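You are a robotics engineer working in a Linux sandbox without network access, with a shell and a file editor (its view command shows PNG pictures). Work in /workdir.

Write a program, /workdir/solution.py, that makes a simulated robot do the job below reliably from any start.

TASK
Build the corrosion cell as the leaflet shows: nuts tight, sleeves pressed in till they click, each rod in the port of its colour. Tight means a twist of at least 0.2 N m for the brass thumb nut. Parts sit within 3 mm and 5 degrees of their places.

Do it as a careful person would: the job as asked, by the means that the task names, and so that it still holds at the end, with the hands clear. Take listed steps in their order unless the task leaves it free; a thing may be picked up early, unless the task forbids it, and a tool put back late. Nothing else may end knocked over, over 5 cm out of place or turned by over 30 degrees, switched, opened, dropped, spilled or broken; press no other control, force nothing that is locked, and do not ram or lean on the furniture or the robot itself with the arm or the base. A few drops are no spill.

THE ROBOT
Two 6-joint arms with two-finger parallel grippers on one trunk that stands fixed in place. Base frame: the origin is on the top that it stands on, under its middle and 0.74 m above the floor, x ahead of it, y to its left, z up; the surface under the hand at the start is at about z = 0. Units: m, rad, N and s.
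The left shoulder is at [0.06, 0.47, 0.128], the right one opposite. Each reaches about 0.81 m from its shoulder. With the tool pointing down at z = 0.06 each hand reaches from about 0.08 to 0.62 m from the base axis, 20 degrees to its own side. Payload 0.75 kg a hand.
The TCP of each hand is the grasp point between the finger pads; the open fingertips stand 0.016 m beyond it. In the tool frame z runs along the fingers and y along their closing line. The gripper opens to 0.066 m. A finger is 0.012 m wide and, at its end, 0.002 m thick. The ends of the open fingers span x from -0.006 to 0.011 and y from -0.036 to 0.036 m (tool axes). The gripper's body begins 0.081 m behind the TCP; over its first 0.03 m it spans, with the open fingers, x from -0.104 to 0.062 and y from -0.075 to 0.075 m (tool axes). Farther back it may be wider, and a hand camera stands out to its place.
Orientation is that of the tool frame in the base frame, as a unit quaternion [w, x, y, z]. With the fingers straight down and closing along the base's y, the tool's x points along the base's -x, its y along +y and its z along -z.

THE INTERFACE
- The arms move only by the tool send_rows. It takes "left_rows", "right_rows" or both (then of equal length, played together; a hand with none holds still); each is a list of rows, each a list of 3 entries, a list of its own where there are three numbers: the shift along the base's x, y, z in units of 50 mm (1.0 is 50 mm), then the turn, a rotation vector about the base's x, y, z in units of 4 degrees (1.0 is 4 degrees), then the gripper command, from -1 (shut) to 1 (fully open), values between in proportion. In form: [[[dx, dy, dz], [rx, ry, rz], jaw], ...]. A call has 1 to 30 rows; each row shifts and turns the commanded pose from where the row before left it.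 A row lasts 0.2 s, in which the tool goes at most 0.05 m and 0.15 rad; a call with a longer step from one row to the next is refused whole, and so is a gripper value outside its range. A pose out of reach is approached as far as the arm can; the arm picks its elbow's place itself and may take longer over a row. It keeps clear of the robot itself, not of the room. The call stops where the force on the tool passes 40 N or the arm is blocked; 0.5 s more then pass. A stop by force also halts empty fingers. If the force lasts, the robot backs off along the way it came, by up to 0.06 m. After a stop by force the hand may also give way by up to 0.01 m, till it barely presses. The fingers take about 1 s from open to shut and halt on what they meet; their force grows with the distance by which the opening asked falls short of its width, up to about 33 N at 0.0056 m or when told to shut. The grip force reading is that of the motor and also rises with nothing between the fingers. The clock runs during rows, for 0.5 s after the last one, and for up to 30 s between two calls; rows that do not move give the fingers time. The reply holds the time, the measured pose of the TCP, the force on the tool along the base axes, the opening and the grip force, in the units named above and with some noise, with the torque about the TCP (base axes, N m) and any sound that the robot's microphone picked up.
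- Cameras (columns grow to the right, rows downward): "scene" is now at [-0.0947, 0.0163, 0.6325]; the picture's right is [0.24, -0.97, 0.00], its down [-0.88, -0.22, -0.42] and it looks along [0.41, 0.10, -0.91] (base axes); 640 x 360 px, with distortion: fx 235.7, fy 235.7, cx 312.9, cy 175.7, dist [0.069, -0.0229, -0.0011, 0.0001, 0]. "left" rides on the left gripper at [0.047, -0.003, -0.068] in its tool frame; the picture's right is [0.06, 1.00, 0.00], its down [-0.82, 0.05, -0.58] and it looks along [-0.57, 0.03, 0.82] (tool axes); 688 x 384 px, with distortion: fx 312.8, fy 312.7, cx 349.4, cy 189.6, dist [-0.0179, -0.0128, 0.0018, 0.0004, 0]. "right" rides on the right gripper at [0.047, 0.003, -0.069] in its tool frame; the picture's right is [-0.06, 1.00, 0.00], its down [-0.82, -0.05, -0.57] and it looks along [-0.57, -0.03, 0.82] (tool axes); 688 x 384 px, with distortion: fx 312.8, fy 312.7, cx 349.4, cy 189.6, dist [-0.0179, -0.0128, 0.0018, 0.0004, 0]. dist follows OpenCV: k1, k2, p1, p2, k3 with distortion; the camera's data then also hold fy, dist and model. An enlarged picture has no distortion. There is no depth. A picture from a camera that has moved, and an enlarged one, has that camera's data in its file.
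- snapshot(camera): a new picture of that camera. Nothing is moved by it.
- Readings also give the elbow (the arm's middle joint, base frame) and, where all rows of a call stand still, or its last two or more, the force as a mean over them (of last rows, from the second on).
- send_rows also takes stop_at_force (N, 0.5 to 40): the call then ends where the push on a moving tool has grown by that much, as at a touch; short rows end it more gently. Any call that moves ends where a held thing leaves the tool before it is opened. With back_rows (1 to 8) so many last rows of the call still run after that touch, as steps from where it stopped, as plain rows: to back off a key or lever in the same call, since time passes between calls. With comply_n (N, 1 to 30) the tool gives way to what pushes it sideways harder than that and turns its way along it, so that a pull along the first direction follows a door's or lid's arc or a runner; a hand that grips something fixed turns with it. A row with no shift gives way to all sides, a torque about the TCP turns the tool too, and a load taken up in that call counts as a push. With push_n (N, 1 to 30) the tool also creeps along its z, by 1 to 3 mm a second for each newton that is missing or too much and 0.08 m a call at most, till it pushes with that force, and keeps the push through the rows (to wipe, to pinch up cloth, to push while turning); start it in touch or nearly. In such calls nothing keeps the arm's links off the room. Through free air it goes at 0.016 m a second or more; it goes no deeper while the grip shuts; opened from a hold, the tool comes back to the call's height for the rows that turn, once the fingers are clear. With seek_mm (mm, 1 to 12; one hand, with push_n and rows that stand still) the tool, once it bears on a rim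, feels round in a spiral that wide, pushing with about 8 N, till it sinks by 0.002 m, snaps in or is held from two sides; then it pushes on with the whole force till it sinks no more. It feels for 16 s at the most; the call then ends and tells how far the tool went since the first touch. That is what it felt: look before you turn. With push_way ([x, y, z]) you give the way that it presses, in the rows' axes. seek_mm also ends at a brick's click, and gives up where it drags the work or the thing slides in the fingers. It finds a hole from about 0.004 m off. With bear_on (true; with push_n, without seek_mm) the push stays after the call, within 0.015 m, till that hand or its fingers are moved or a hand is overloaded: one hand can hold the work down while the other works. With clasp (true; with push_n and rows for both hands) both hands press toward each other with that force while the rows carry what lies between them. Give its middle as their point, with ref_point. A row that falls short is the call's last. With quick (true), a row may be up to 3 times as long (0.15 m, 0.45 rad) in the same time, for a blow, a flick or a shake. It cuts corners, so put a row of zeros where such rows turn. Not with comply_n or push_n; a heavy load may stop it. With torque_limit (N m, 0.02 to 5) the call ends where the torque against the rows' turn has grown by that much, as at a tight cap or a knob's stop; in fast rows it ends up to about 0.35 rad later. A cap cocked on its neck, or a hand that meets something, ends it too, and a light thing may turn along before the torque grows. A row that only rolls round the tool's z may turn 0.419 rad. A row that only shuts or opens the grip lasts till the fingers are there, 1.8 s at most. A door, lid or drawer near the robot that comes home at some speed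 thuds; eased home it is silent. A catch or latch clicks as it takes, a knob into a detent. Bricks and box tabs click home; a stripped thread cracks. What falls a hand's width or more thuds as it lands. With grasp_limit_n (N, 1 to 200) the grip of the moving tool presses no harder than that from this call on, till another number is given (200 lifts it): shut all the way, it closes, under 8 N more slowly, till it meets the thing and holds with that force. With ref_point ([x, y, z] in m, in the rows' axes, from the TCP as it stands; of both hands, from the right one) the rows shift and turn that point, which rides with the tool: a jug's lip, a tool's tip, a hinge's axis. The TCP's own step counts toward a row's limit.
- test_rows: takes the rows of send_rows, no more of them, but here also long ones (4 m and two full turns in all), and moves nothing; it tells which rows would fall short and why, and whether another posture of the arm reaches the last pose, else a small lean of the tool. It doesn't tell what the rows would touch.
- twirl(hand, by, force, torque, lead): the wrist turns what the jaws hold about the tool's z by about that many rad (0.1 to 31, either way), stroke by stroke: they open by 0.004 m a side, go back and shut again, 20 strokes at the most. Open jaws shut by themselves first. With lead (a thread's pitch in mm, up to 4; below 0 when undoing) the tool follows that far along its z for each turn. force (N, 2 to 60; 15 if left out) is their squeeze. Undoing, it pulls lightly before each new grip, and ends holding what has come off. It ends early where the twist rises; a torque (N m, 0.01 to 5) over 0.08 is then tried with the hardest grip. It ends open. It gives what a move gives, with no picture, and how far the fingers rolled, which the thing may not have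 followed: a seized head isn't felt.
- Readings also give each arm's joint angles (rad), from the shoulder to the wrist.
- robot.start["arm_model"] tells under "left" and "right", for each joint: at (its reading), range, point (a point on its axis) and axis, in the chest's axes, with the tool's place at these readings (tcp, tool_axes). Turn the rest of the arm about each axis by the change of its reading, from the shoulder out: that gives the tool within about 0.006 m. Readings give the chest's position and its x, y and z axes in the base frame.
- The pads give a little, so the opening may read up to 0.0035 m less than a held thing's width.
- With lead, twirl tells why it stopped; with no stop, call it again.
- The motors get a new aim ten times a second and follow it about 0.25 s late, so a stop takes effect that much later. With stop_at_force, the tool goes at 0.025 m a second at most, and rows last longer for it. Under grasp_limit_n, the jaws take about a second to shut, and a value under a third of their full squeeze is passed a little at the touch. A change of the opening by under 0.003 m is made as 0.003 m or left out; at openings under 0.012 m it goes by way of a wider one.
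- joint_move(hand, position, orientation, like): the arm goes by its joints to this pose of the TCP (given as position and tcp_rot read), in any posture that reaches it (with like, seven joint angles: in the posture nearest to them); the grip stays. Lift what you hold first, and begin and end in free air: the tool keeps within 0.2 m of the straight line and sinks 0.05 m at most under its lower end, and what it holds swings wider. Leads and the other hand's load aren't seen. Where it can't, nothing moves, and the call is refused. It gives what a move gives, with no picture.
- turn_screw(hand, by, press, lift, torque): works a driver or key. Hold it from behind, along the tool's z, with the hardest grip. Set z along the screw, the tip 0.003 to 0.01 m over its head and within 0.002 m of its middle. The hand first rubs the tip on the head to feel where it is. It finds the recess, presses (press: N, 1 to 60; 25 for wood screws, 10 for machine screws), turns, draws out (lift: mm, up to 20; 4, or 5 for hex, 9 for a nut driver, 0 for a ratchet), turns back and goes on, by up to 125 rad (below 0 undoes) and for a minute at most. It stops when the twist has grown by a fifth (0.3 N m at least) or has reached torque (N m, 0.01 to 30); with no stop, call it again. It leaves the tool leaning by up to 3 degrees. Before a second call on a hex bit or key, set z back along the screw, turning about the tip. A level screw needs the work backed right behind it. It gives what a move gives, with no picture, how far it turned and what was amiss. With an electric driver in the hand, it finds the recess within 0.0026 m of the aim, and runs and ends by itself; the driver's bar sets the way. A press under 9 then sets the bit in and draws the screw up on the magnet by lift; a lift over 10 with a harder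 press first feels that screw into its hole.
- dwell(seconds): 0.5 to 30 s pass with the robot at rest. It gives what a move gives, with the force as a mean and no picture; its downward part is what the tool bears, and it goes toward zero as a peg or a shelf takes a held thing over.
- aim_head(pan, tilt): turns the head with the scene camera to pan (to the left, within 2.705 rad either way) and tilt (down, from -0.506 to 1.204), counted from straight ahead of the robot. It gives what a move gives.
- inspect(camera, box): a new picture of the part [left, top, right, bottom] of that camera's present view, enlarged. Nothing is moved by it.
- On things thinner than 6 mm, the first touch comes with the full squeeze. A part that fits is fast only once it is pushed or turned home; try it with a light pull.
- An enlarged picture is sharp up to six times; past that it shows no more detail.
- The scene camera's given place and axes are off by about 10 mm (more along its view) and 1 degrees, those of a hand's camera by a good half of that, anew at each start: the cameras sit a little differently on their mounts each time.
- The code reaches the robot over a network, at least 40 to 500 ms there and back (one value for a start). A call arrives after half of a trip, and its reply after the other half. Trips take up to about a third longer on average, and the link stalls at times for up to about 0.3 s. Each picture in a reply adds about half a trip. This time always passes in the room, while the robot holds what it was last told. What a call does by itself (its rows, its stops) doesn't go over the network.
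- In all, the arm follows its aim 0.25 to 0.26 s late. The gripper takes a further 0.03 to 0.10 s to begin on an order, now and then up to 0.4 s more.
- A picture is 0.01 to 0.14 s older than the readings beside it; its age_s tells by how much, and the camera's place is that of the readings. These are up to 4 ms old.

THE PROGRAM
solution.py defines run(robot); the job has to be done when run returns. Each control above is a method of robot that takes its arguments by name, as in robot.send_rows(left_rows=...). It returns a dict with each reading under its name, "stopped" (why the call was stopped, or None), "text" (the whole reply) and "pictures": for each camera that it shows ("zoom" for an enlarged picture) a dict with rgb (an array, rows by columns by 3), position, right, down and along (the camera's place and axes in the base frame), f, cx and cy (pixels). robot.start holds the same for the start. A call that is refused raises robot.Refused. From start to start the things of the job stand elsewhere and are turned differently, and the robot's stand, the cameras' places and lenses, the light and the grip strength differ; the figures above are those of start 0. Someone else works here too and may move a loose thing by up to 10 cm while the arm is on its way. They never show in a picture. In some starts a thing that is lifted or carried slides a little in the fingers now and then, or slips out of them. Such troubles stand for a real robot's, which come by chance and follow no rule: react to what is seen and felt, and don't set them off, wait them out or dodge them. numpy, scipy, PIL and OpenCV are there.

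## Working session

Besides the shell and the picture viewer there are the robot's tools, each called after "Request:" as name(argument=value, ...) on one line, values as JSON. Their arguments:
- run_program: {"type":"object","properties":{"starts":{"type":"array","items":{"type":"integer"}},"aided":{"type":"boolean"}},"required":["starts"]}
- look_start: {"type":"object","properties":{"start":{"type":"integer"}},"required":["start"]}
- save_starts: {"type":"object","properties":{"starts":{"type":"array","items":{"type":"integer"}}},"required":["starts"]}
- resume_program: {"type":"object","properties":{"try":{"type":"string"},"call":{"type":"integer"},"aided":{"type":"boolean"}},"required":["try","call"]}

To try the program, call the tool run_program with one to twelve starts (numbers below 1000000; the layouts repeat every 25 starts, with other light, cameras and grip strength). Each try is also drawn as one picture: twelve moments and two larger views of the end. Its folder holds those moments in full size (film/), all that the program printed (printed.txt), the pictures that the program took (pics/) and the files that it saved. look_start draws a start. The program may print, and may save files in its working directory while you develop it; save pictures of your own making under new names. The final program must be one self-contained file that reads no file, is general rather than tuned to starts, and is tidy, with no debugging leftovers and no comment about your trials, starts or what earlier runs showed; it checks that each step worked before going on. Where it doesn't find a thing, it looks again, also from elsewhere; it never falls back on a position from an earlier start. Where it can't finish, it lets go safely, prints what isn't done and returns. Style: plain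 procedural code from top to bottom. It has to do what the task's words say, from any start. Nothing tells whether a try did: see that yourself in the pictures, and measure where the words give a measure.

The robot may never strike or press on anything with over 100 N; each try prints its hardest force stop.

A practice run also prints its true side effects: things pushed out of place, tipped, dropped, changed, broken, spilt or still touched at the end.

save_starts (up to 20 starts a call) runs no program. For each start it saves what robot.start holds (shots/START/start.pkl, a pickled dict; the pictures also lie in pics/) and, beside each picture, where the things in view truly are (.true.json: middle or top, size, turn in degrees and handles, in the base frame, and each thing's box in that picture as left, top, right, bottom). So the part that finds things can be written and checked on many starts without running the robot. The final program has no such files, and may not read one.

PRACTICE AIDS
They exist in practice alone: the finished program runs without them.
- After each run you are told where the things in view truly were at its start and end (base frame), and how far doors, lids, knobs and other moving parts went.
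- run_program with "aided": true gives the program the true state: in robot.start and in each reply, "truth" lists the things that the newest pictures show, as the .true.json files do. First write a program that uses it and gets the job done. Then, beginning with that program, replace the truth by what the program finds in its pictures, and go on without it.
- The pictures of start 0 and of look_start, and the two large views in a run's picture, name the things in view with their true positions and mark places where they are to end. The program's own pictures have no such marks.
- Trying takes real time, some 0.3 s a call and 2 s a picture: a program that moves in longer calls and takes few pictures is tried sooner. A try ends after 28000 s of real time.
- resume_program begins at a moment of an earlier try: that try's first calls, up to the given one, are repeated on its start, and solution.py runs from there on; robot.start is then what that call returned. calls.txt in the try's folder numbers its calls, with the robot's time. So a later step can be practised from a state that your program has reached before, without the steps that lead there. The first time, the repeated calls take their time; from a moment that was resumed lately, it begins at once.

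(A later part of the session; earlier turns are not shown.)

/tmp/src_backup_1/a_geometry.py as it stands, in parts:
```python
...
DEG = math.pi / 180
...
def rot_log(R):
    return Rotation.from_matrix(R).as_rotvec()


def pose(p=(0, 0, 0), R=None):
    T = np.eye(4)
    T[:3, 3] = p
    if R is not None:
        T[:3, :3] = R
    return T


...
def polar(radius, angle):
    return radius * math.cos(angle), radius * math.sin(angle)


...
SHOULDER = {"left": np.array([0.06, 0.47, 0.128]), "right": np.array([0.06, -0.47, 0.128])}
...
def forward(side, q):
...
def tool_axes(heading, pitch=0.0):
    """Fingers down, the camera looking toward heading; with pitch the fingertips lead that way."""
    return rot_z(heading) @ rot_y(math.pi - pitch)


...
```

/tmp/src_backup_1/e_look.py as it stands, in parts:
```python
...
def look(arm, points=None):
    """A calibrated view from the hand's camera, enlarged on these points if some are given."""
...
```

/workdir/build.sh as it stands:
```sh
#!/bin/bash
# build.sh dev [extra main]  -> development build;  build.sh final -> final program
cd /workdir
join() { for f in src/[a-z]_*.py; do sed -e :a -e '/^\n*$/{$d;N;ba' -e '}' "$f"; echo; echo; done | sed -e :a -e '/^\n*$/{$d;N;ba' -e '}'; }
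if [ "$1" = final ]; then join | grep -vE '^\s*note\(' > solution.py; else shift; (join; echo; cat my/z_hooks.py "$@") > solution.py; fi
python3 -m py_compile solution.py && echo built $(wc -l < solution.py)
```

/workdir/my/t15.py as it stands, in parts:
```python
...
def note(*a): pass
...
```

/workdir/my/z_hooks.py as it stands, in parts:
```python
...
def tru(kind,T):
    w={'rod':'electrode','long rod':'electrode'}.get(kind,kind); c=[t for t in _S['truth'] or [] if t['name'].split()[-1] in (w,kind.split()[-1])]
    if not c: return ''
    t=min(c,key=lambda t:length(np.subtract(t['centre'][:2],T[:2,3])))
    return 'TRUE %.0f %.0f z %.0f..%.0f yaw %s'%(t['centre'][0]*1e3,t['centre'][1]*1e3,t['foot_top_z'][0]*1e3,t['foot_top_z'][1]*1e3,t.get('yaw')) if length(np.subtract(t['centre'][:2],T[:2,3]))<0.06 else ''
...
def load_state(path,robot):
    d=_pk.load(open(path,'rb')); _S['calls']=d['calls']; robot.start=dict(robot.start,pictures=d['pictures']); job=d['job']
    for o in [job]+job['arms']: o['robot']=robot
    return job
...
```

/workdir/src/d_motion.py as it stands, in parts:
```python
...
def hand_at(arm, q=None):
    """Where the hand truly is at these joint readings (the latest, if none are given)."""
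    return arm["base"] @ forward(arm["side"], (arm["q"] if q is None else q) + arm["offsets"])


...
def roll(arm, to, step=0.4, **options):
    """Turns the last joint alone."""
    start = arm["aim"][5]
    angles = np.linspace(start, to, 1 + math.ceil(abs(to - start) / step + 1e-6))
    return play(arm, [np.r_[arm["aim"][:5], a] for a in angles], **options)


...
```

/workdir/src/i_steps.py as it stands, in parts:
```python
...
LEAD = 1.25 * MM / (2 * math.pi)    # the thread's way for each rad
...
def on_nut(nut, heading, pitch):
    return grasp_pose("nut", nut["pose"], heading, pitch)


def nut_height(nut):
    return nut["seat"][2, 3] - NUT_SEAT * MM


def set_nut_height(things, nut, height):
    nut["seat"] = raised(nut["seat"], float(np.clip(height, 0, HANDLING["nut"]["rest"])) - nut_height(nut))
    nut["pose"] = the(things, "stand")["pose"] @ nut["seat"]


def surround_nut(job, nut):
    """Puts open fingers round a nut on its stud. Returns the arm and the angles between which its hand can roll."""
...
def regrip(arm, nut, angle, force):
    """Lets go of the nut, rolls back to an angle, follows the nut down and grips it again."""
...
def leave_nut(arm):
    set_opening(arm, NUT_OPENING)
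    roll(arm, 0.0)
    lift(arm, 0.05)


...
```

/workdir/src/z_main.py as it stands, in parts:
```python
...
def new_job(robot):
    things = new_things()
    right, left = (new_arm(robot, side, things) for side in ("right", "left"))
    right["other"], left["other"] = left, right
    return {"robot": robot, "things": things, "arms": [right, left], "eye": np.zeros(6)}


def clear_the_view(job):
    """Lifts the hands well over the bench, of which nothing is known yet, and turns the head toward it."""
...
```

View /workdir/runs/028_start1/film.png

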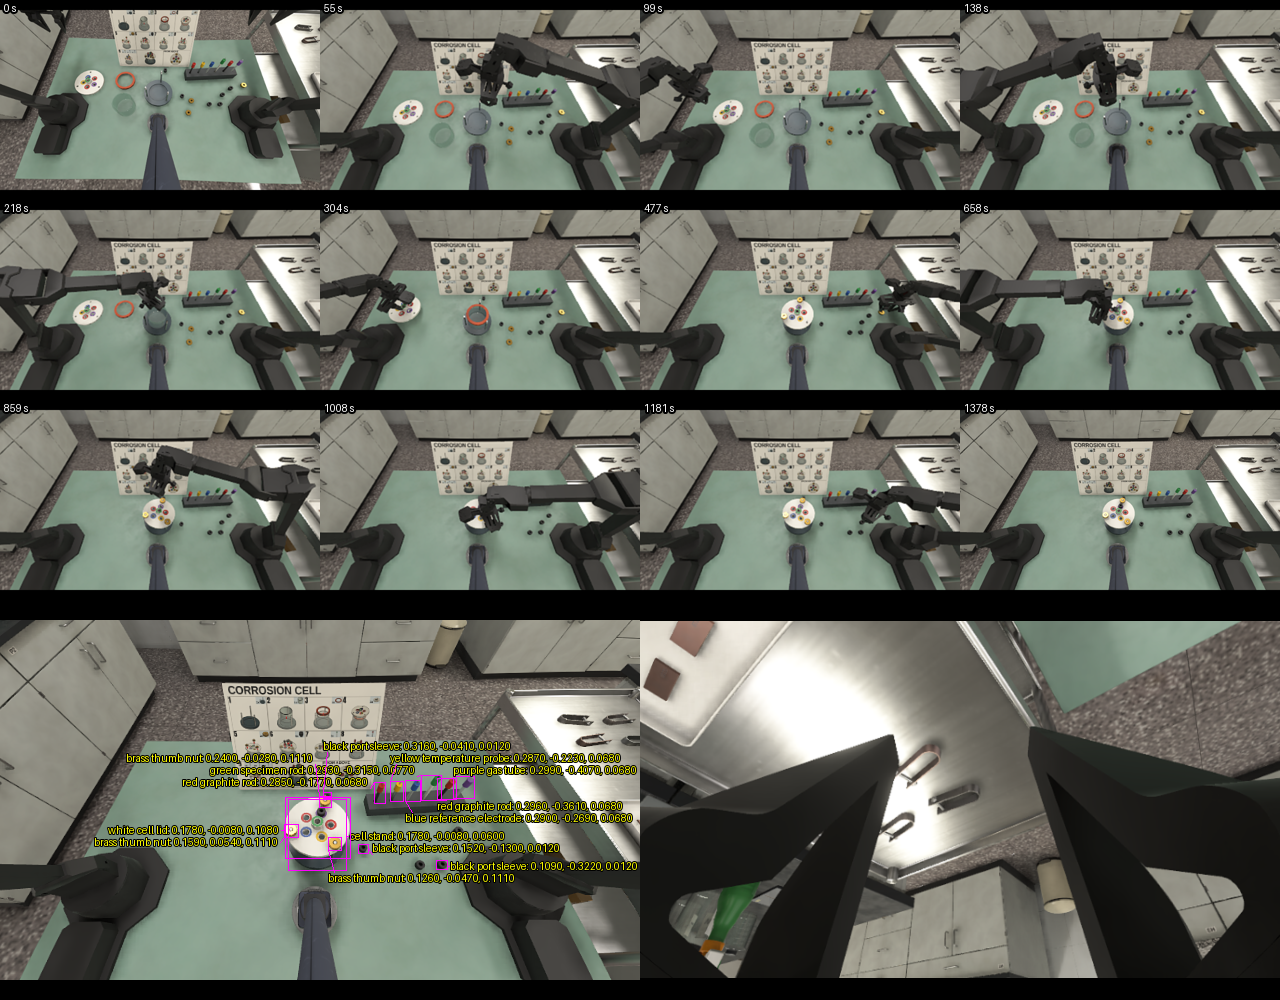

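```bash
cd /workdir && grep -v '  spot\|  placing' runs/028_start1/log.txt | cut -c1-200 | sed -n '171,420p' | sed 's/ TRUE/ T/; s/np.float64//g; s/| tilt/|/g'
```

```text
[264|582|649] regrip [ 0.2  -0.49  0.83] 0.0264 11.5
[265|586|659] rolled to 2.60 lag 15.2 torque 0.01 [-0.5 -0.8 -0.1] [237.16 -14.31 127.62]
[269|595|669] regrip [ 1.07 -0.71 -1.72] 0.0264 11.9
[270|599|681] rolled to 2.60 lag 7.6 torque 0.04 [-1.7 -6.   0.7] [237.31 -13.92 125.53]
[273|605|687] STEP run_down [] 
[273|605|687] UPRIGHT nut left -77.82612197043142 0.0 0.6160130835502736
[276|618|697] measure lid #64 (173.3 -1.1 94.0 | -0.2 0.0 yaw -13.3) 0.98 was (173.4 -0.1 93.9 | 0.0 0.0 yaw -12.5) T 175 -2 z 94..122 yaw -103.0
[277|618|699] measure nut #65 (149.2 61.5 113.0 | -0.0 -0.0 yaw -13.3) 0.47 was (149.3 59.3 111.5 | 0.0 0.0 yaw -13.3) T 151 59 z 111..126 yaw -122.0
[277|618|699] nut height 7.5, measured 8.9
[283|630|707] closed in (0.5 0.7 -0.2 | 0.0 -0.1 yaw 0.1)
[283|630|707] span [(-2.6000000000000005), (2.6000000000000005)]
[286|635|711] regrip [-0.25 -0.74  1.08] 0.0262 12.4
[287|640|725] rolled to 2.60 lag 10.6 torque 0.04 [-1.3  6.  -0.2] [150.66  58.9  132.98]
[290|647|733] regrip [-0.51 -0.93  0.62] 0.0264 12.4
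[291|651|746] rolled to 2.60 lag 13.7 torque 0.03 [ 1.4 -2.4 -0.1] [150.95  58.95 131.69]
[294|658|755] regrip [-0.92 -0.67  0.32] 0.0266 12.4
[295|662|768] rolled to 2.60 lag 15.2 torque 0.02 [-1.4  3.9 -1.3] [150.9   59.17 130.15]
[299|671|779] regrip [-0.51 -0.95 -1.17] 0.0262 12.5
[300|675|791] rolled to 2.60 lag 13.7 torque 0.04 [-0.7  2.3 -3.7] [150.9   59.16 126.94]
[303|682|799] regrip [-1.09 -1.08  0.5 ] 0.0266 12.4
[304|686|813] rolled to 2.60 lag 12.2 torque 0.00 [-0.5  5.7 -1.2] [150.76  58.45 128.27]
[307|693|822] regrip [-0.98 -1.56  0.44] 0.0264 12.1
[308|697|837] rolled to 2.60 lag 13.7 torque 0.03 [-1.3  3.7 -0.7] [150.61  59.1  126.93]
[311|703|844] STEP run_down [] 
[311|703|844] UPRIGHT nut right 81.35436995588834 0.0 0.6154566206149711
[314|716|854] measure lid #66 (173.8 -1.7 93.3 | -0.0 0.0 yaw -13.5) 0.99 was (173.3 -1.1 94.0 | 0.0 0.0 yaw -13.3) T 175 -2 z 94..122 yaw -103.0
[315|716|855] measure nut #67 (124.7 -44.2 110.4 | 0.0 0.0 yaw -13.5) 0.76 was (125.1 -44.7 110.8 | 0.0 0.0 yaw -13.5) T 126 -45 z 111..126 yaw -159.0
[315|716|855] nut height 7.5, measured 7.1
[318|723|859] closed in (-0.1 0.6 -1.1 | -0.3 -0.0 yaw -0.1)
[318|723|859] span [(-2.6000000000000005), (2.6000000000000005)]
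[322|731|866] regrip [-1.27 -0.54  0.25] 0.0266 12.6
[323|735|879] rolled to 2.60 lag 18.3 torque 0.05 [-1.1 -1.3  0.1] [125.13 -44.97 131.63]
[327|744|888] regrip [-0.56 -0.23  1.07] 0.0264 11.8
[328|748|900] rolled to 2.60 lag 16.8 torque 0.05 [ 0.2 -0.2  0.7] [125.11 -45.16 131.42]
[332|757|909] regrip [-0.26 -0.27  1.44] 0.0264 11.3
[333|761|921] rolled to 2.60 lag 18.3 torque 0.07 [-0.7 -0.6 -0.2] [125.45 -44.89 130.1 ]
[337|770|931] regrip [-0.26 -0.26 -0.16] 0.0262 12.1
[338|774|945] rolled to 2.60 lag 10.6 torque 0.01 [0.3 1.3 0.2] [125.15 -44.84 127.46]
[341|782|955] regrip [-0.85 -0.16  0.88] 0.0264 11.4
[342|786|969] rolled to 2.60 lag 7.6 torque 0.04 [ 0.3 -4.9 -4.1] [125.7  -45.24 128.13]
[345|793|979] regrip [-0.23 -0.06  1.46] 0.0266 12.4
[346|797|993] rolled to 2.60 lag 15.2 torque 0.05 [ 0.  -2.7 -0.3] [125.45 -44.89 128.12]
[349|804|1000] STEP tighten [] 
[349|804|1000] UPRIGHT nut right 68.66926074751086 0.0 1.1777623309008753
[351|807|1002] measure lid #68 (173.6 -1.4 93.9 | 0.4 -0.1 yaw -13.0) 0.88 was (173.8 -1.7 93.3 | 0.0 0.0 yaw -13.5) T 174 -3 z 94..122 yaw -103.0
[352|807|1004] measure nut #69 (236.8 -15.7 104.8 | -0.0 0.0 yaw -35.5) 0.80 was (236.9 -16.0 105.2 | 0.0 0.0 yaw -35.5) T 238 -17 z 105..120 yaw 109.0
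[352|807|1004] nut height 1.3, measured 0.9
[355|814|1008] closed in (-0.5 0.9 1.0 | 0.1 -0.0 yaw -0.1)
[355|814|1008] span [(-2.6000000000000005), (2.6000000000000005)]
[357|818|1011] rolled to 0.45 lag 9.7 torque 0.01 [ 1.2  2.6 -0.1] [236.72 -15.43 126.02]
[360|824|1018] regrip [ 0.13  1.45 -0.2 ] 0.0266 12.2
[361|826|1025] rolled to -1.56 lag 9.3 torque 0.03 [ 0.9  4.5 -0.4] [237.22 -14.97 126.02]
[362|828|1032] rolled to -0.52 lag 13.8 torque 0.04 [ 3.3 11.   4.6] [236.67 -15.55 126.61]
[363|830|1039] rolled to 0.52 lag 10.7 torque 0.01 [-1.9 -4.6 -0.7] [236.24 -15.45 126.15]
[364|831|1046] rolled to 1.56 lag 13.7 torque 0.05 [-0.8 -1.1 -0.2] [236.35 -15.16 126.15]
[365|833|1053] rolled to 2.60 lag 15.2 torque 0.05 [-0.7  0.4 -0.1] [236.34 -15.17 124.66]
[368|840|1063] regrip [ 0.14 -0.14  0.5 ] 0.0262 11.9
[369|842|1070] rolled to -1.56 lag 15.4 torque 0.06 [-0.8 -2.7 -0.4] [237.06 -16.16 125.7 ]
[370|844|1076] rolled to -0.52 lag 18.4 torque 0.05 [-0.9  1.   0.2] [236.32 -15.62 125.24]
[371|846|1082] rolled to 0.52 lag 13.8 torque 0.11 [-1.9 -3.8 -0.8] [236.36 -15.96 125.24]
[372|848|1088] rolled to 1.56 lag 15.3 torque 0.11 [-1.9 -3.8 -1.4] [233.31 -14.72 125.69]
[373|850|1096]    > send_rows F [-0.9, -2.7, -1.7] w 0.0139 | stopped in row 4 (right hand): the held thing left the tool; the commanded pose is now the measured one
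[373|850|1096] TROUBLE the hand was stopped while turning a nut File "solution.py", line 1765, in lag_after_roll
[375|854|1100] STEP tighten [] 
[375|854|1100] UPRIGHT nut right 68.70816180493787 0.0 1.4546174597758095
[379|863|1109] measure lid #70 (176.7 -7.0 94.5 | 0.8 -0.2 yaw -18.3) 0.86 was (173.6 -1.4 93.9 | 0.0 0.0 yaw -13.0) T 178 -9 z 93..124 yaw -108.0
[380|863|1110] measure nut #71 (238.0 -27.2 103.9 | -0.0 -0.1 yaw -40.8) 0.64 was (238.4 -27.4 104.5 | 0.0 0.0 yaw -40.8) T 239 -29 z 104..119 yaw -24.0
[380|863|1110] nut height 0.0, measured -0.6
[383|870|1114] closed in (0.8 -0.5 0.9 | 0.2 -0.1 yaw 0.0)
[383|870|1114] span [(-2.6000000000000005), (2.6000000000000005)]
[385|874|1116] rolled to 0.45 lag 6.7 torque 0.05 [-0.2 -0.3 -0.7] [238.49 -27.84 124.96]
[388|880|1123] regrip [-0.14  0.97 -0.49] 0.0264 11.7
[389|882|1128] rolled to -1.56 lag 20.0 torque 0.12 [ 0.2 -0.2 -0.1] [234.64 -25.64 124.96]
[392|886|1134] regrip [-0.09  0.29 -0.49] 0.0259 32.7
[393|889|1141] rolled to 0.45 lag 46.6 torque 0.39 [-1.3 -5.9  5.5] [234.08 -31.02 125.02]
[393|889|1141] TWISTS [0.34]
[396|895|1148] STEP tighten [] 
[396|895|1148] UPRIGHT nut left -76.70539442340876 0.0 1.1783188005423966
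[399|908|1158] measure lid #72 (176.5 -7.0 94.6 | 0.5 -0.2 yaw -18.1) 0.99 was (176.7 -7.0 94.5 | 0.0 0.0 yaw -18.3) T 178 -8 z 93..124 yaw -108.0
[400|908|1160] measure nut #73 (156.3 56.9 107.6 | -0.0 0.1 yaw -18.1) 0.53 was (157.6 55.2 105.9 | 0.0 0.0 yaw -18.1) T 159 54 z 105..120 yaw -102.0
[400|908|1160] nut height 1.3, measured 3.1
[403|915|1164] closed in (0.1 -0.6 -1.0 | -0.3 -0.3 yaw -0.1)
[403|915|1164] span [(-2.6000000000000005), (2.6000000000000005)]
[405|919|1166] rolled to 0.45 lag 3.6 torque 0.01 [ 2.  -2.7  0.1] [157.71  54.74 127.9 ]
[408|925|1172] regrip [-0.75  0.17  0.15] 0.0264 12.5
[409|927|1178] rolled to -1.56 lag 9.3 torque 0.09 [ 0.8 -1.5 -0.4] [157.46  55.55 127.  ]
[410|929|1184] rolled to -0.52 lag 10.8 torque 0.09 [ 0.2 -5.  -0.3] [157.2   55.61 126.56]
[411|930|1190] rolled to 0.52 lag 15.3 torque 0.11 [-0.4 -0.7  0.5] [157.42  55.97 126.56]
[414|935|1199] regrip [-0.26  0.92  0.76] 0.0258 33.3
[415|938|1208] rolled to 0.45 lag 14.3 torque 0.18 [-2.4  1.4  0.4] [157.37  56.16 127.  ]
[418|942|1216] regrip [-0.69  0.18  1.42] 0.0259 33.9
[419|945|1225] rolled to 0.45 lag 28.2 torque 0.25 [-1.  -0.8 -0.1] [157.51  55.56 127.66]
[423|952|1234] regrip [-0.26  0.92  1.41] 0.0258 33.2
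[424|954|1244] rolled to 0.45 lag 31.2 torque 0.30 [-0.4 -2.8  0.2] [157.23  55.49 127.66]
[424|954|1244] TWISTS [0.09 0.21 0.24]
[427|959|1250] STEP tighten [] 
[427|959|1250] UPRIGHT nut right 81.348237724262 0.0 1.177762330900873
[430|972|1259] measure lid #74 (177.1 -7.2 93.2 | 0.1 -0.0 yaw -18.4) 0.99 was (176.5 -7.0 94.6 | 0.0 0.0 yaw -18.1) T 178 -8 z 94..122 yaw -108.0
[431|972|1260] measure nut #75 (124.2 -46.3 104.2 | -0.0 -0.0 yaw -18.4) 0.78 was (124.9 -45.9 104.5 | 0.0 0.0 yaw -18.4) T 125 -47 z 105..120 yaw -136.0
[431|972|1260] nut height 1.3, measured 1.0
[436|983|1267] closed in (-0.2 -0.1 1.0 | -0.0 -0.0 yaw 0.1)
[436|983|1267] span [(-2.6000000000000005), (2.6000000000000005)]
[438|986|1270] rolled to 0.45 lag 0.5 torque 0.00 [ 0.5 -2.3 -2.6] [125.24 -46.22 125.41]
[441|993|1276] regrip [-0.22 -0.18  0.58] 0.0264 11.6
[442|995|1283] rolled to -1.56 lag 7.7 torque 0.08 [-0.5 -2.8  0. ] [124.59 -46.12 126.06]
[443|996|1289] rolled to -0.52 lag 10.8 torque 0.05 [-0.3 -1.5  0.3] [124.3  -46.08 125.41]
[446|1000|1295] regrip [-0.78  0.52  0.99] 0.0259 33.1
[447|1003|1303] rolled to 0.45 lag 14.3 torque 0.07 [-1.6 -4.3  0.1] [124.8  -45.22 126.06]
[451|1010|1312] regrip [-0.75  0.73 -1.41] 0.0259 32.8
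[452|1012|1320] rolled to 0.45 lag 0.5 torque 0.02 [ 1.   1.2 -0.3] [125.17 -44.76 123.66]
[455|1017|1326] regrip [-0.9   1.68 -1.41] 0.0259 32.8
[456|1020|1334] rolled to 0.45 lag 9.7 torque 0.08 [ 0.2 -3.2  0.7] [125.09 -45.29 122.77]
[459|1024|1341] regrip [-1.03  0.85 -1.64] 0.0262 33.6
[460|1027|1350] rolled to 0.45 lag 0.5 torque 0.02 [-0.5  2.2 -0.2] [125.13 -44.98 123.43]
[463|1032|1356] regrip [-0.64  1.41 -1.64] 0.0259 33.2
[464|1034|1364] rolled to 0.45 lag 29.7 torque 0.26 [ 0.9  1.4 -0.6] [124.86 -44.32 123.43]
[467|1039|1370] regrip [-0.37  0.76 -0.98] 0.0259 33.5
[468|1042|1377] rolled to 0.45 lag 31.2 torque 0.30 [ 0.3  1.1 -0.4] [125.07 -44.96 124.09]
[468|1042|1377] TWISTS [0.12 0.   0.08 0.   0.25 0.26]
[471|1047|1382] STEP tighten [] 
[471|1047|1382] UPRIGHT nut right 67.99345371025781 0.0 1.4546174597758095
[473|1050|1385] measure lid #76 (177.0 -6.5 94.1 | 0.4 -0.1 yaw -18.3) 0.88 was (177.1 -7.2 93.2 | 0.0 0.0 yaw -18.4) T 178 -8 z 94..122 yaw -108.0
[474|1050|1386] measure nut #77 (238.1 -27.4 103.2 | 0.0 -0.0 yaw -40.8) 0.81 was (238.7 -26.9 104.1 | 0.0 0.0 yaw -40.8) T 239 -29 z 104..119 yaw -52.0
[474|1050|1386] nut height 0.0, measured -0.9
[480|1062|1394] closed in (0.9 1.3 0.8 | 0.2 -0.0 yaw -0.1)
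[480|1062|1394] span [(-2.6000000000000005), (2.6000000000000005)]
[482|1066|1396] rolled to 0.45 lag 6.7 torque 0.00 [-0.6 -0.2 -0.8] [238.44 -26.01 125.14]
[485|1070|1400] regrip [-0.18  0.24  0.09] 0.0259 32.8
[486|1073|1407] rolled to 0.45 lag 37.4 torque 0.36 [1.7 2.2 0. ] [238.49 -26.69 125.14]
[489|1078|1413] regrip [-0.4  -0.66  0.09] 0.0259 33.0
[490|1080|1421] rolled to 0.45 lag 45.0 torque 0.40 [-0.4 -2.1  9. ] [234.76 -30.47 125.92]
[490|1080|1421] TWISTS [0.26 0.33]
[493|1086|1427] STEP tighten [] 
[493|1086|1427] UPRIGHT nut left -76.64296333588858 0.0 1.296751638008919
[496|1098|1436] measure lid #78 (176.7 -6.5 93.9 | -0.1 -0.1 yaw -18.1) 0.99 was (177.0 -6.5 94.1 | 0.0 0.0 yaw -18.3) T 178 -8 z 94..122 yaw -108.0
[497|1098|1437] measure nut #79 (156.6 57.5 107.3 | -0.0 0.0 yaw -18.1) 0.59 was (157.8 55.6 104.5 | 0.0 0.0 yaw -18.1) T 159 54 z 104..119 yaw -63.0
[497|1098|1437] nut height 0.7, measured 3.4
[503|1110|1443] closed in (-0.2 -0.3 -1.1 | -0.2 0.1 yaw -0.0)
[503|1110|1443] span [(-2.6000000000000005), (2.6000000000000005)]
[505|1114|1445] rolled to 0.45 lag 5.1 torque -0.01 [-1.1  0.7 -0.4] [158.    56.07 126.59]
[508|1118|1450] regrip [-0.48  0.27  1.06] 0.0259 32.5
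[509|1121|1457] rolled to 0.45 lag 26.6 torque 0.27 [-1.8  0.5  0.4] [157.48  55.94 126.59]
[512|1126|1463] regrip [ 0.49 -0.76  1.06] 0.0259 33.2
[513|1128|1471] rolled to 0.45 lag 42.0 torque 0.33 [-1.5  1.7 -0.2] [157.28  55.27 126.59]
[513|1128|1471] TWISTS [0.18 0.32]
[516|1134|1477] STEP tighten [] 
[516|1134|1477] UPRIGHT nut right 81.32161415546908 0.0 1.2541567223069376
[519|1146|1487] measure lid #80 (177.5 -7.2 93.3 | 0.0 -0.0 yaw -18.3) 0.99 was (176.7 -6.5 93.9 | 0.0 0.0 yaw -18.1) T 178 -8 z 94..122 yaw -108.0
[520|1146|1488] measure nut #81 (124.2 -47.4 105.5 | 0.0 -0.0 yaw -18.3) 0.63 was (125.4 -46.1 104.2 | 0.0 0.0 yaw -18.3) T 126 -47 z 104..119 yaw 180.0
[520|1146|1488] nut height 0.9, measured 2.2
[522|1152|1491] closed in (-1.0 0.4 -0.5 | 0.2 -0.0 yaw -0.0)
[522|1152|1491] span [(-2.6000000000000005), (2.6000000000000005)]
[524|1156|1493] rolled to 0.45 lag 11.3 torque 0.05 [ 0.   0.8 -0.8] [125.63 -44.16 126.31]
[527|1160|1497] regrip [-1.31  2.84  0.25] 0.0259 33.3
[528|1163|1505] rolled to 0.45 lag 37.4 torque 0.28 [-0.2  2.   0.4] [125.87 -44.54 124.98]
[531|1168|1511] regrip [-0.79  1.41  0.46] 0.0258 32.7
[532|1170|1518] rolled to 0.45 lag 37.4 torque 0.35 [ 1.  -3.8 -0.1] [125.37 -45.39 125.64]
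[532|1170|1518] TWISTS [0.22 0.22]
[535|1176|1523] STEP install_next ['sleeve'] 
[535|1176|1525] PLAN sleeve right [45.  0.] 2.751542489916486
[537|1181|1529] measure sleeve #82 (164.4 -342.9 0.9 | -0.1 -0.1 yaw -0.0) 0.97 was (164.6 -343.9 0.0 | 0.0 0.0 yaw 0.0) T 109 -322 z 0..23 yaw 56.0
[540|1188|1533] closed in (-0.2 -0.1 0.6 | 0.2 0.0 yaw -0.4)
[541|1188|1534] measure sleeve #83 (164.3 -343.3 0.8 | -0.2 -0.2 yaw 0.0) 0.97 was (164.4 -342.9 0.9 | 0.0 0.0 yaw -0.0) T 109 -322 z 0..23 yaw 56.0
[542|1190|1535] closed 0.0197 32.9
[544|1193|1538] load sleeve #84 0.97 [-0.38  0.19 -0.13 -0.5  -0.39  0.01] (166.0 -344.3 40.5 | -0.2 -0.8 yaw -0.1) 
[546|1199|1545] load sleeve #85 0.96 [ 0.    0.02  0.01 -0.03 -0.04  0.  ] (211.1 -19.4 152.1 | -0.4 -0.7 yaw -33.1) 
[547|1199|1546] measure lid #86 (177.5 -6.4 93.8 | 0.3 -0.1 yaw -18.2) 0.99 was (177.5 -7.2 93.3 | 0.0 0.0 yaw -18.3) T 178 -8 z 94..122 yaw -108.0
[550|1206|1553] load sleeve #87 0.93 [ 0.01 -0.   -0.03 -0.01  0.02 -0.  ] (208.0 -16.7 106.6 | -0.1 -0.0 yaw -33.4) 
[550|1206|1553] line_up [-0.9  -0.13] 2.7 [ 2.11  7.04 -3.61 -0.97  5.78  5.83]
[552|1209|1557] line_up [-0.54  1.54] 2.9 [ 2.33  2.08  3.58 -0.48 -9.68  0.5 ]
[554|1212|1560] line_up [0.02 0.23] 2.5 [ 0.54  0.83  7.13 -0.9  -8.99 -0.26]
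[555|1215|1565] dipped to 2.6 of 9.0 [-0.68  0.4   2.64] [-2.2 -8.3 -2.5]
[556|1217|1569] sink [-0.4   1.1   2.75] [-1.2 -5.3  0.9] 0.0197
[556|1217|1569] lowered to 1.7 [-0.38  1.29  1.75]
[557|1219|1575] sink [-0.49  0.82  7.4 ] [1.2 4.4 8.3] 0.0197
[558|1220|1580] sink [-0.86  0.66 12.45] [-1.5 -4.7 11.9] 0.0197
[559|1222|1586]    > send_rows F [-3.4, -9.0, 12.8] w 0.0197 | heard: snap
[559|1222|1586] sink [-0.64  0.34 16.09] [-3.4 -9.  12.8] 0.0197
[563|1228|1599] measure lid #88 (177.4 -6.4 93.8 | 0.3 -0.2 yaw -18.2) 0.96 was (177.5 -6.4 93.8 | 0.0 0.0 yaw -18.2) T 178 -8 z 94..122 yaw -108.0
[564|1228|1600] measure sleeve #89 (208.6 -16.7 95.5 | -0.1 -0.0 yaw -33.2) 0.90 was (208.8 -16.7 94.8 | 0.0 0.0 yaw -33.2) 
[564|1228|1600] seated sleeve [-0.16  0.03  0.69]
[564|1228|1600] STEP install_next ['sleeve'] 
[564|1228|1602] PLAN sleeve right [150.   0.] 2.8253394293532264
[567|1240|1608] measure sleeve #90 (204.1 -393.5 1.1 | -0.0 -0.1 yaw 0.0) 0.94 was (204.3 -394.0 0.0 | 0.0 0.0 yaw 0.0) 
[569|1244|1611]    > send_rows F [0.6, -0.2, 3.8] w 0.0347 | right hand out of reach, approached as far as the arm can: row 2 (row 2: the arm would meet the robot's body; short by 0.007 m and 0.0 rad)
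[570|1246|1612]    > send_rows F [0.3, 0.0, 3.1] w 0.0347 | right hand out of reach, approached as far as the arm can: row 1 (row 1: the arm would meet the robot's body; short by 0.011 m and 0.0 rad)
[571|1247|1612]    > send_rows F [-0.6, -0.9, 2.3] w 0.0347 | right hand out of reach, approached as far as the arm can: row 1 (row 1: the arm would meet the robot's body; short by 0.009 m and 0.0 rad
[572|1248|1613]    > send_rows F [-0.2, -0.5, 2.2] w 0.0347 | right hand out of reach, approached as far as the arm can: row 1 (row 1: the arm would meet the robot's body; short by 0.01 m and 0.0 rad)
[573|1249|1614]    > send_rows F [-0.8, -1.0, 2.5] w 0.0347 | right hand out of reach, approached as far as the arm can: row 1 (row 1: the arm would meet the robot's body; short by 0.009 m and 0.0 rad
[573|1249|1614] closed in (1.0 -0.1 -19.6 | 0.0 -0.0 yaw -0.1)
[573|1249|1614] TROUBLE the right hand does not get to its place File "solution.py", line 1312, in close_in
[575|1254|1617] STEP install_next ['sleeve'] 
[575|1254|1618] PLAN sleeve right [150.   0.] 2.800000396731255
[579|1260|1623] measure sleeve #91 (204.0 -393.3 1.0 | -0.0 -0.1 yaw 0.0) 0.95 was (204.1 -393.5 1.1 | 0.0 0.0 yaw 0.0) 
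[581|1264|1625]    > send_rows F [1.6, 0.0, 4.3] w 0.0347 | right hand out of reach, approached as far as the arm can: row 1 (row 1: the arm would meet the robot's body; short by 0.005 m and 0.0 rad)
[582|1265|1626]    > send_rows F [1.8, 0.2, 4.9] w 0.0347 | right hand out of reach, approached as far as the arm can: row 1 (row 1: the arm would meet the robot's body; short by 0.011 m and 0.0 rad)
[583|1266|1627]    > send_rows F [0.4, 0.2, 3.9] w 0.0347 | right hand out of reach, approached as far as the arm can: row 1 (row 1: the arm would meet the robot's body; short by 0.012 m and 0.0 rad)
[584|1267|1628]    > send_rows F [-0.5, 0.1, 4.4] w 0.0347 | right hand out of reach, approached as far as the arm can: row 1 (row 1: the arm would meet the robot's body; short by 0.012 m and 0.0 rad)
[585|1268|1628]    > send_rows F [-0.6, -0.1, 2.7] w 0.0347 | right hand out of reach, approached as far as the arm can: row 1 (row 1: the arm would meet the robot's body; short by 0.012 m and 0.0 rad
[585|1268|1628] closed in (-0.7 -1.1 -22.8 | 0.2 -0.1 yaw -0.0)
[585|1268|1628] TROUBLE the right hand does not get to its place File "solution.py", line 1312, in close_in
[587|1272|1631] STEP install_next ['sleeve'] 
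[587|1272|1632] PLAN sleeve right [150.   0.] 2.801912846100085
[591|1278|1636] measure sleeve #92 (204.2 -393.2 1.1 | -0.0 -0.1 yaw 0.0) 0.95 was (204.0 -393.3 1.0 | 0.0 0.0 yaw 0.0) 
[593|1282|1638]    > send_rows F [1.1, 0.3, 3.6] w 0.0347 | right hand out of reach, approached as far as the arm can: row 1 (row 1: the arm would meet the robot's body; short by 0.005 m and 0.0 rad)
[594|1283|1639]    > send_rows F [-0.3, -0.4, 4.0] w 0.0347 | right hand out of reach, approached as far as the arm can: row 1 (row 1: the arm would meet the robot's body; short by 0.012 m and 0.0 rad
[595|1284|1640]    > send_rows F [-1.0, 0.3, 3.2] w 0.0347 | right hand out of reach, approached as far as the arm can: row 1 (row 1: the arm would meet the robot's body; short by 0.011 m and 0.0 rad)
[596|1286|1640]    > send_rows F [0.2, 0.0, 2.6] w 0.0347 | right hand out of reach, approached as far as the arm can: row 1 (row 1: the arm would meet the robot's body; short by 0.011 m and 0.0 rad)
[597|1287|1641]    > send_rows F [-0.1, -1.0, 2.4] w 0.0347 | right hand out of reach, approached as far as the arm can: row 1 (row 1: the arm would meet the robot's body; short by 0.012 m and 0.0 rad
[597|1287|1641] closed in (-0.4 -0.3 -22.5 | 0.3 -0.3 yaw -0.1)
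[597|1287|1641] TROUBLE the right hand does not get to its place File "solution.py", line 1312, in close_in
[599|1290|1643] STEP install_next ['sleeve'] 
[599|1290|1645] PLAN sleeve right [150.   0.] 2.8002461577177793
[603|1297|1649] measure sleeve #93 (204.1 -393.2 1.1 | -0.0 -0.1 yaw 0.0) 0.94 was (204.2 -393.2 1.1 | 0.0 0.0 yaw 0.0) 
[605|1300|1651]    > send_rows F [-0.1, -0.4, 3.5] w 0.0347 | right hand out of reach, approached as far as the arm can: row 1 (row 1: the arm would meet the robot's body; short by 0.003 m and 0.0 rad
[606|1302|1652]    > send_rows F [-0.2, 0.0, 2.1] w 0.0347 | right hand out of reach, approached as far as the arm can: row 1 (row 1: the arm would meet the robot's body; short by 0.012 m and 0.0 rad)
[607|1303|1653]    > send_rows F [0.4, 0.0, 2.7] w 0.0347 | right hand out of reach, approached as far as the arm can: row 1 (row 1: the arm would meet the robot's body; short by 0.011 m and 0.0 rad)
[608|1304|1654]    > send_rows F [-1.3, -0.3, 2.1] w 0.0347 | right hand out of reach, approached as far as the arm can: row 1 (row 1: the arm would meet the robot's body; short by 0.011 m and 0.0 rad
[609|1305|1654]    > send_rows F [0.1, 0.0, 2.0] w 0.0347 | right hand out of reach, approached as far as the arm can: row 1 (row 1: the arm would meet the robot's body; short by 0.011 m and 0.0 rad)
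[609|1305|1654] closed in (-0.7 -0.1 -20.9 | 0.1 0.1 yaw -0.3)
[609|1305|1654] TROUBLE the right hand does not get to its place File "solution.py", line 1312, in close_in
[611|1309|1657] STEP install_next ['sleeve'] 
[611|1309|1657] PLAN sleeve right [150.   0.] 2.7985201593589073
[615|1315|1662] measure sleeve #94 (204.0 -393.2 1.1 | -0.0 -0.1 yaw 0.0) 0.95 was (204.1 -393.2 1.1 | 0.0 0.0 yaw 0.0) 
[617|1319|1664]    > send_rows F [-0.3, 0.1, 4.2] w 0.0347 | right hand out of reach, approached as far as the arm can: row 1 (row 1: the arm would meet the robot's body; short by 0.004 m and 0.0 rad)
[618|1320|1665]    > send_rows F [0.7, -0.9, 4.3] w 0.0347 | right hand out of reach, approached as far as the arm can: row 1 (row 1: the arm would meet the robot's body; short by 0.012 m and 0.0 rad)
[619|1321|1666]    > send_rows F [0.1, 0.1, 2.6] w 0.0347 | right hand out of reach, approached as far as the arm can: row 1 (row 1: the arm would meet the robot's body; short by 0.01 m and 0.0 rad)
[620|1322|1666]    > send_rows F [0.2, -0.4, 3.7] w 0.0347 | right hand out of reach, approached as far as the arm can: row 1 (row 1: the arm would meet the robot's body; short by 0.01 m and 0.0 rad)
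[621|1323|1667]    > send_rows F [-0.9, 0.3, 4.2] w 0.0347 | right hand out of reach, approached as far as the arm can: row 1 (row 1: the arm would meet the robot's body; short by 0.01 m and 0.0 rad)
[621|1323|1667] closed in (0.3 -0.1 -20.8 | 0.2 -0.1 yaw 0.0)
[621|1323|1667] TROUBLE the right hand does not get to its place File "solution.py", line 1312, in close_in
[623|1327|1670] STEP install_next ['sleeve'] 
[623|1327|1671] PLAN sleeve right [150.   0.] 2.79939775496765
[627|1333|1675] measure sleeve #95 (204.0 -393.3 1.3 | -0.0 -0.1 yaw 0.0) 0.96 was (204.0 -393.2 1.1 | 0.0 0.0 yaw 0.0) 
[628|1335|1676]    > send_rows F [0.5, 1.6, 4.0] w 0.0347 | right hand out of reach, approached as far as the arm can: row 2 (row 2: the arm would meet the robot's body; short by 0.004 m and 0.0 rad)
[629|1337|1677]    > send_rows F [-0.1, -1.4, 4.5] w 0.0347 | right hand out of reach, approached as far as the arm can: row 1 (row 1: the arm would meet the robot's body; short by 0.008 m and 0.0 rad
[630|1338|1678]    > send_rows F [-1.5, 0.1, 2.7] w 0.0347 | right hand out of reach, approached as far as the arm can: row 1 (row 1: the arm would meet the robot's body; short by 0.01 m and 0.0 rad)
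[631|1339|1679]    > send_rows F [-0.4, 0.4, 2.1] w 0.0347 | right hand out of reach, approached as far as the arm can: row 1 (row 1: the arm would meet the robot's body; short by 0.008 m and 0.0 rad)
[632|1340|1679]    > send_rows F [-1.3, 0.6, 1.9] w 0.0347 | right hand out of reach, approached as far as the arm can: row 1 (row 1: the arm would meet the robot's body; short by 0.009 m and 0.0 rad)
[633|1342|1680]    > send_rows F [-1.1, 0.1, 1.9] w 0.0347 | right hand out of reach, approached as far as the arm can: row 1 (row 1: the arm would meet the robot's body; short by 0.01 m and 0.0 rad)
[633|1342|1680] closed in (-1.6 1.9 -25.2 | -0.1 0.0 yaw -0.1)
[633|1342|1680] TROUBLE the right hand does not get to its place File "solution.py", line 1312, in close_in
[635|1346|1683] STEP install_next ['sleeve'] 
[635|1346|1684] PLAN sleeve right [150.   0.] 2.795203174405651
[639|1352|1689] measure sleeve #96 (204.0 -393.3 1.2 | -0.0 -0.1 yaw 0.0) 0.95 was (204.0 -393.3 1.3 | 0.0 0.0 yaw 0.0) 
[641|1356|1691]    > send_rows F [1.8, -0.6, 3.0] w 0.0347 | right hand out of reach, approached as far as the arm can: row 1 (row 1: the arm would meet the robot's body; short by 0.006 m and 0.0 rad)
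[642|1358|1692]    > send_rows F [2.1, 0.8, 3.0] w 0.0347 | right hand out of reach, approached as far as the arm can: row 1 (row 1: the arm would meet the robot's body; short by 0.011 m and 0.0 rad)
[643|1359|1693]    > send_rows F [2.1, 0.6, 1.4] w 0.0347 | right hand out of reach, approached as far as the arm can: row 1 (row 1: the arm would meet the robot's body; short by 0.011 m and 0.0 rad)
[644|1360|1693]    > send_rows F [2.7, 0.7, 2.7] w 0.0347 | right hand out of reach, approached as far as the arm can: row 1 (row 1: the arm would meet the robot's body; short by 0.013 m and 0.0 rad)
[645|1361|1694]    > send_rows F [0.1, 0.5, 1.6] w 0.0347 | right hand out of reach, approached as far as the arm can: row 1 (row 1: the arm would meet the robot's body; short by 0.014 m and 0.0 rad)
```

```bash
cd /workdir && ls -la --time-style=full-iso runs/028_start1 | head -20; for d in runs/027_*; do echo $d $(stat -c '%y' $d/log.txt $d/film.png 2>/dev/null | cut -c12-19) $(tail -1 $d/printed.txt | cut -c1-80); done; sed -n '1,3p;368,376p' runs/028_start1/calls.txt | cut -c1-220; nproc; du -sh runs; df -h /workdir | tail -1
```

```text
total 1600
drwxr-xr-x  6 agent agent    4096 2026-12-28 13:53:15.815501710 +0000 .
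drwxr-xr-x 44 agent agent    4096 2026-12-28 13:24:24.903579443 +0000 ..
-rw-r--r--  1 agent agent   14126 1970-01-01 00:00:00.000000000 +0000 calls.txt
drwxr-xr-x  2 agent agent   12288 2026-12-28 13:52:34.756831847 +0000 dbg
drwxr-xr-x  2 agent agent    4096 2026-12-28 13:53:15.767501712 +0000 film
-rw-r--r--  1 agent agent 1434151 1970-01-01 00:00:00.000000000 +0000 film.png
-rw-r--r--  1 agent agent   44051 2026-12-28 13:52:50.382128937 +0000 log.txt
drwxr-xr-x  2 agent agent   12288 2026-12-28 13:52:34.493875361 +0000 pics
-rw-r--r--  1 agent agent     754 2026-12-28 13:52:50.382128937 +0000 printed.txt
-rw-r--r--  1 agent agent   90753 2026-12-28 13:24:24.911838748 +0000 solution.py
drwxr-xr-x  2 agent agent    4096 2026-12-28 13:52:28.467503836 +0000 states
runs/027_start0 12:48:06 00:00:00
runs/027_start11 12:47:42 00:00:00
runs/027_start14 12:47:55 00:00:00
runs/027_start16 12:47:55 00:00:00
runs/027_start2 12:47:41 00:00:00
runs/027_start3 12:47:57 00:00:00
runs/027_start4 12:48:07 00:00:00
runs/027_start5 12:47:41 00:00:00
runs/027_start7 12:47:53 00:00:00
runs/027_start9 12:47:42 00:00:00
1 3.2 s send_rows
2 4.4 s joint_move
3 6.4 s send_rows
368 840.5 s send_rows
369 842.3 s send_rows
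370 844.1 s send_rows
371 845.8 s send_rows
372 847.6 s send_rows
373 850.2 s send_rows
374 851.4 s send_rows
375 854.0 s send_rows
376 859.4 s send_rows
2
728M	runs
/dev/vda        252G  2.3G   79G   3% /
```

```bash
cd /workdir
cat > my/y1.py <<'EOF'
def selfmap(robot):
    job=new_job(robot); clear_the_view(job)
    for arm in job['arms']:
        side=arm['side']; sg=1 if side=='right' else -1
        for b in ((0,60,100) if side=='right' else (-40,)):
          for pitch in ((0,15) if b==0 else (0,)):
            for rel in range(-180,180,30):
                at=lambda r,z:pose((*(SHOULDER[side][:2]+polar(r,b*DEG)),z),tool_axes((b+rel)*DEG+0.01,pitch*DEG))
                here=forward(side,arm['q']); up=at(0.25,0.1)
                mid=pose(up[:3,3],tool_axes((b+rel/2)*DEG,0))
                P=[here,mid,up]+[at(r,0.02) for r in np.arange(0.25,0.095,-0.01)]
                rows=[[((B[:3,3]-A[:3,3])/0.05).tolist(),(rot_log(B[:3,:3]@A[:3,:3].T)/(4*DEG)).tolist(),0.06] for A,B in zip(P,P[1:])]
                try: t=robot.rb.test_rows(**{side+'_rows':rows})['text']
                except robot.Refused as e: t='REFUSED %s'%e
                note(side,b,pitch,rel,t.replace('\n',' / ')[:330])
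def state(arm,nut,tag,stopped):
    look(arm); r=arm['reply']; s=arm['side']
    note(tag,'stopped' if stopped else '-','q5 %.3f lag %.1f tq %.3f'%(arm['q'][5],(arm['aim'][5]-arm['q'][5])*1e3,r[s+'_ft_torque'][2]),arm['force'],(hand_at(arm)[:3,3]-on_nut(nut,0,0)[:3,3])*1e3,'%.4f'%arm['width'],tru('nut',nut['pose']),tru('lid',nut['pose']@pose(-nut['seat'][:3,3]*(1,1,0)@nut['seat'][:3,:3])))
def nuts(robot):
    job=load_state('/workdir/runs/028_start1/states/349.pkl',robot); ns=[t for t in job['things'] if t['kind']=='nut']
    for nut in ns:
        arm,(low,high)=surround_nut(job,nut)
        for k in range(5):
            regrip(arm,nut,low,200); a=arm['q'][5]
            st=roll(arm,high,0.3,torque_limit=0.1); state(arm,nut,'snug',st)
            set_nut_height(job['things'],nut,nut_height(nut)-(arm['q'][5]-a)*LEAD)
            if st: break
        leave_nut(arm)
    for nut in ns:
        arm,(low,high)=surround_nut(job,nut)
        for limit in (0.2,0.22,0.22,0.25,0.28,0.32):
            for k in range(3):
                regrip(arm,nut,-0.4,200)
                st=roll(arm,0.4,0.08,torque_limit=limit); state(arm,nut,'limit %.2f'%limit,st)
                if st or limit>0.23: break
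            if not st: break
        leave_nut(arm)
def _run(robot):
    try: (nuts if robot.start['clock']>1 else selfmap)(robot)
    except Trouble as t: note('TROUBLE',t)
EOF
./build.sh dev my/y1.py
```

```text
built 1990
```

Request:
run_program(starts=[1], aided=true)

```text
start 1: the program ran to its end; ended at 44 s after 68 calls; force stops 0; side effects: none; picture: runs/029_start1/film.png
truly, at the start (base frame, m): cell stand middle [0.174, -0.001, 0.06], turned -103.0 degrees; glass jar middle [0.088, 0.167, 0.041], turned -83.0 degrees; orange rim gasket middle [0.25, 0.191, 0.006], turned -68.0 degrees; white cell lid middle [0.233, 0.389, 0.014], turned 152.0 degrees; green specimen rod middle [0.293, -0.315, 0.077], turned -86.0 degrees; purple gas tube middle [0.299, -0.407, 0.068], turned -86.0 degrees; red graphite rod middle [0.285, -0.177, 0.068], turned -86.0 degrees; red graphite rod middle [0.296, -0.361, 0.068], turned -86.0 degrees; blue reference electrode middle [0.29, -0.269, 0.068], turned -86.0 degrees; yellow temperature probe middle [0.287, -0.223, 0.068], turned -86.0 degrees; brass thumb nut middle [0.062, -0.158, 0.008], turned -109.0 degrees; brass thumb nut middle [0.225, -0.471, 0.008], turned -143.0 degrees; brass thumb nut middle [0.128, -0.179, 0.008], turned 120.0 degrees; black port sleeve middle [0.109, -0.322, 0.012], turned 56.0 degrees; black port sleeve middle [0.316, -0.041, 0.012], turned -126.0 degrees; black port sleeve middle [0.152, -0.13, 0.012], turned -1.0 degrees
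truly, at the end (base frame, m): cell stand middle [0.174, -0.001, 0.06], turned -103.0 degrees; glass jar middle [0.088, 0.167, 0.041], turned -83.0 degrees; orange rim gasket middle [0.25, 0.191, 0.006], turned -68.0 degrees; white cell lid middle [0.233, 0.389, 0.014], turned 152.0 degrees; green specimen rod middle [0.293, -0.315, 0.077], turned -86.0 degrees; purple gas tube middle [0.299, -0.407, 0.068], turned -86.0 degrees; red graphite rod middle [0.285, -0.177, 0.068], turned -86.0 degrees; red graphite rod middle [0.296, -0.361, 0.068], turned -86.0 degrees; blue reference electrode middle [0.29, -0.269, 0.068], turned -86.0 degrees; yellow temperature probe middle [0.287, -0.223, 0.068], turned -86.0 degrees; brass thumb nut middle [0.062, -0.158, 0.008], turned -109.0 degrees; brass thumb nut middle [0.225, -0.471, 0.008], turned -143.0 degrees; brass thumb nut middle [0.128, -0.179, 0.008], turned 120.0 degrees; black port sleeve middle [0.109, -0.322, 0.012], turned 56.0 degrees; black port sleeve middle [0.316, -0.041, 0.012], turned -126.0 degrees; black port sleeve middle [0.152, -0.13, 0.012], turned -1.0 degrees
calls 8 clock 15 real 45
```

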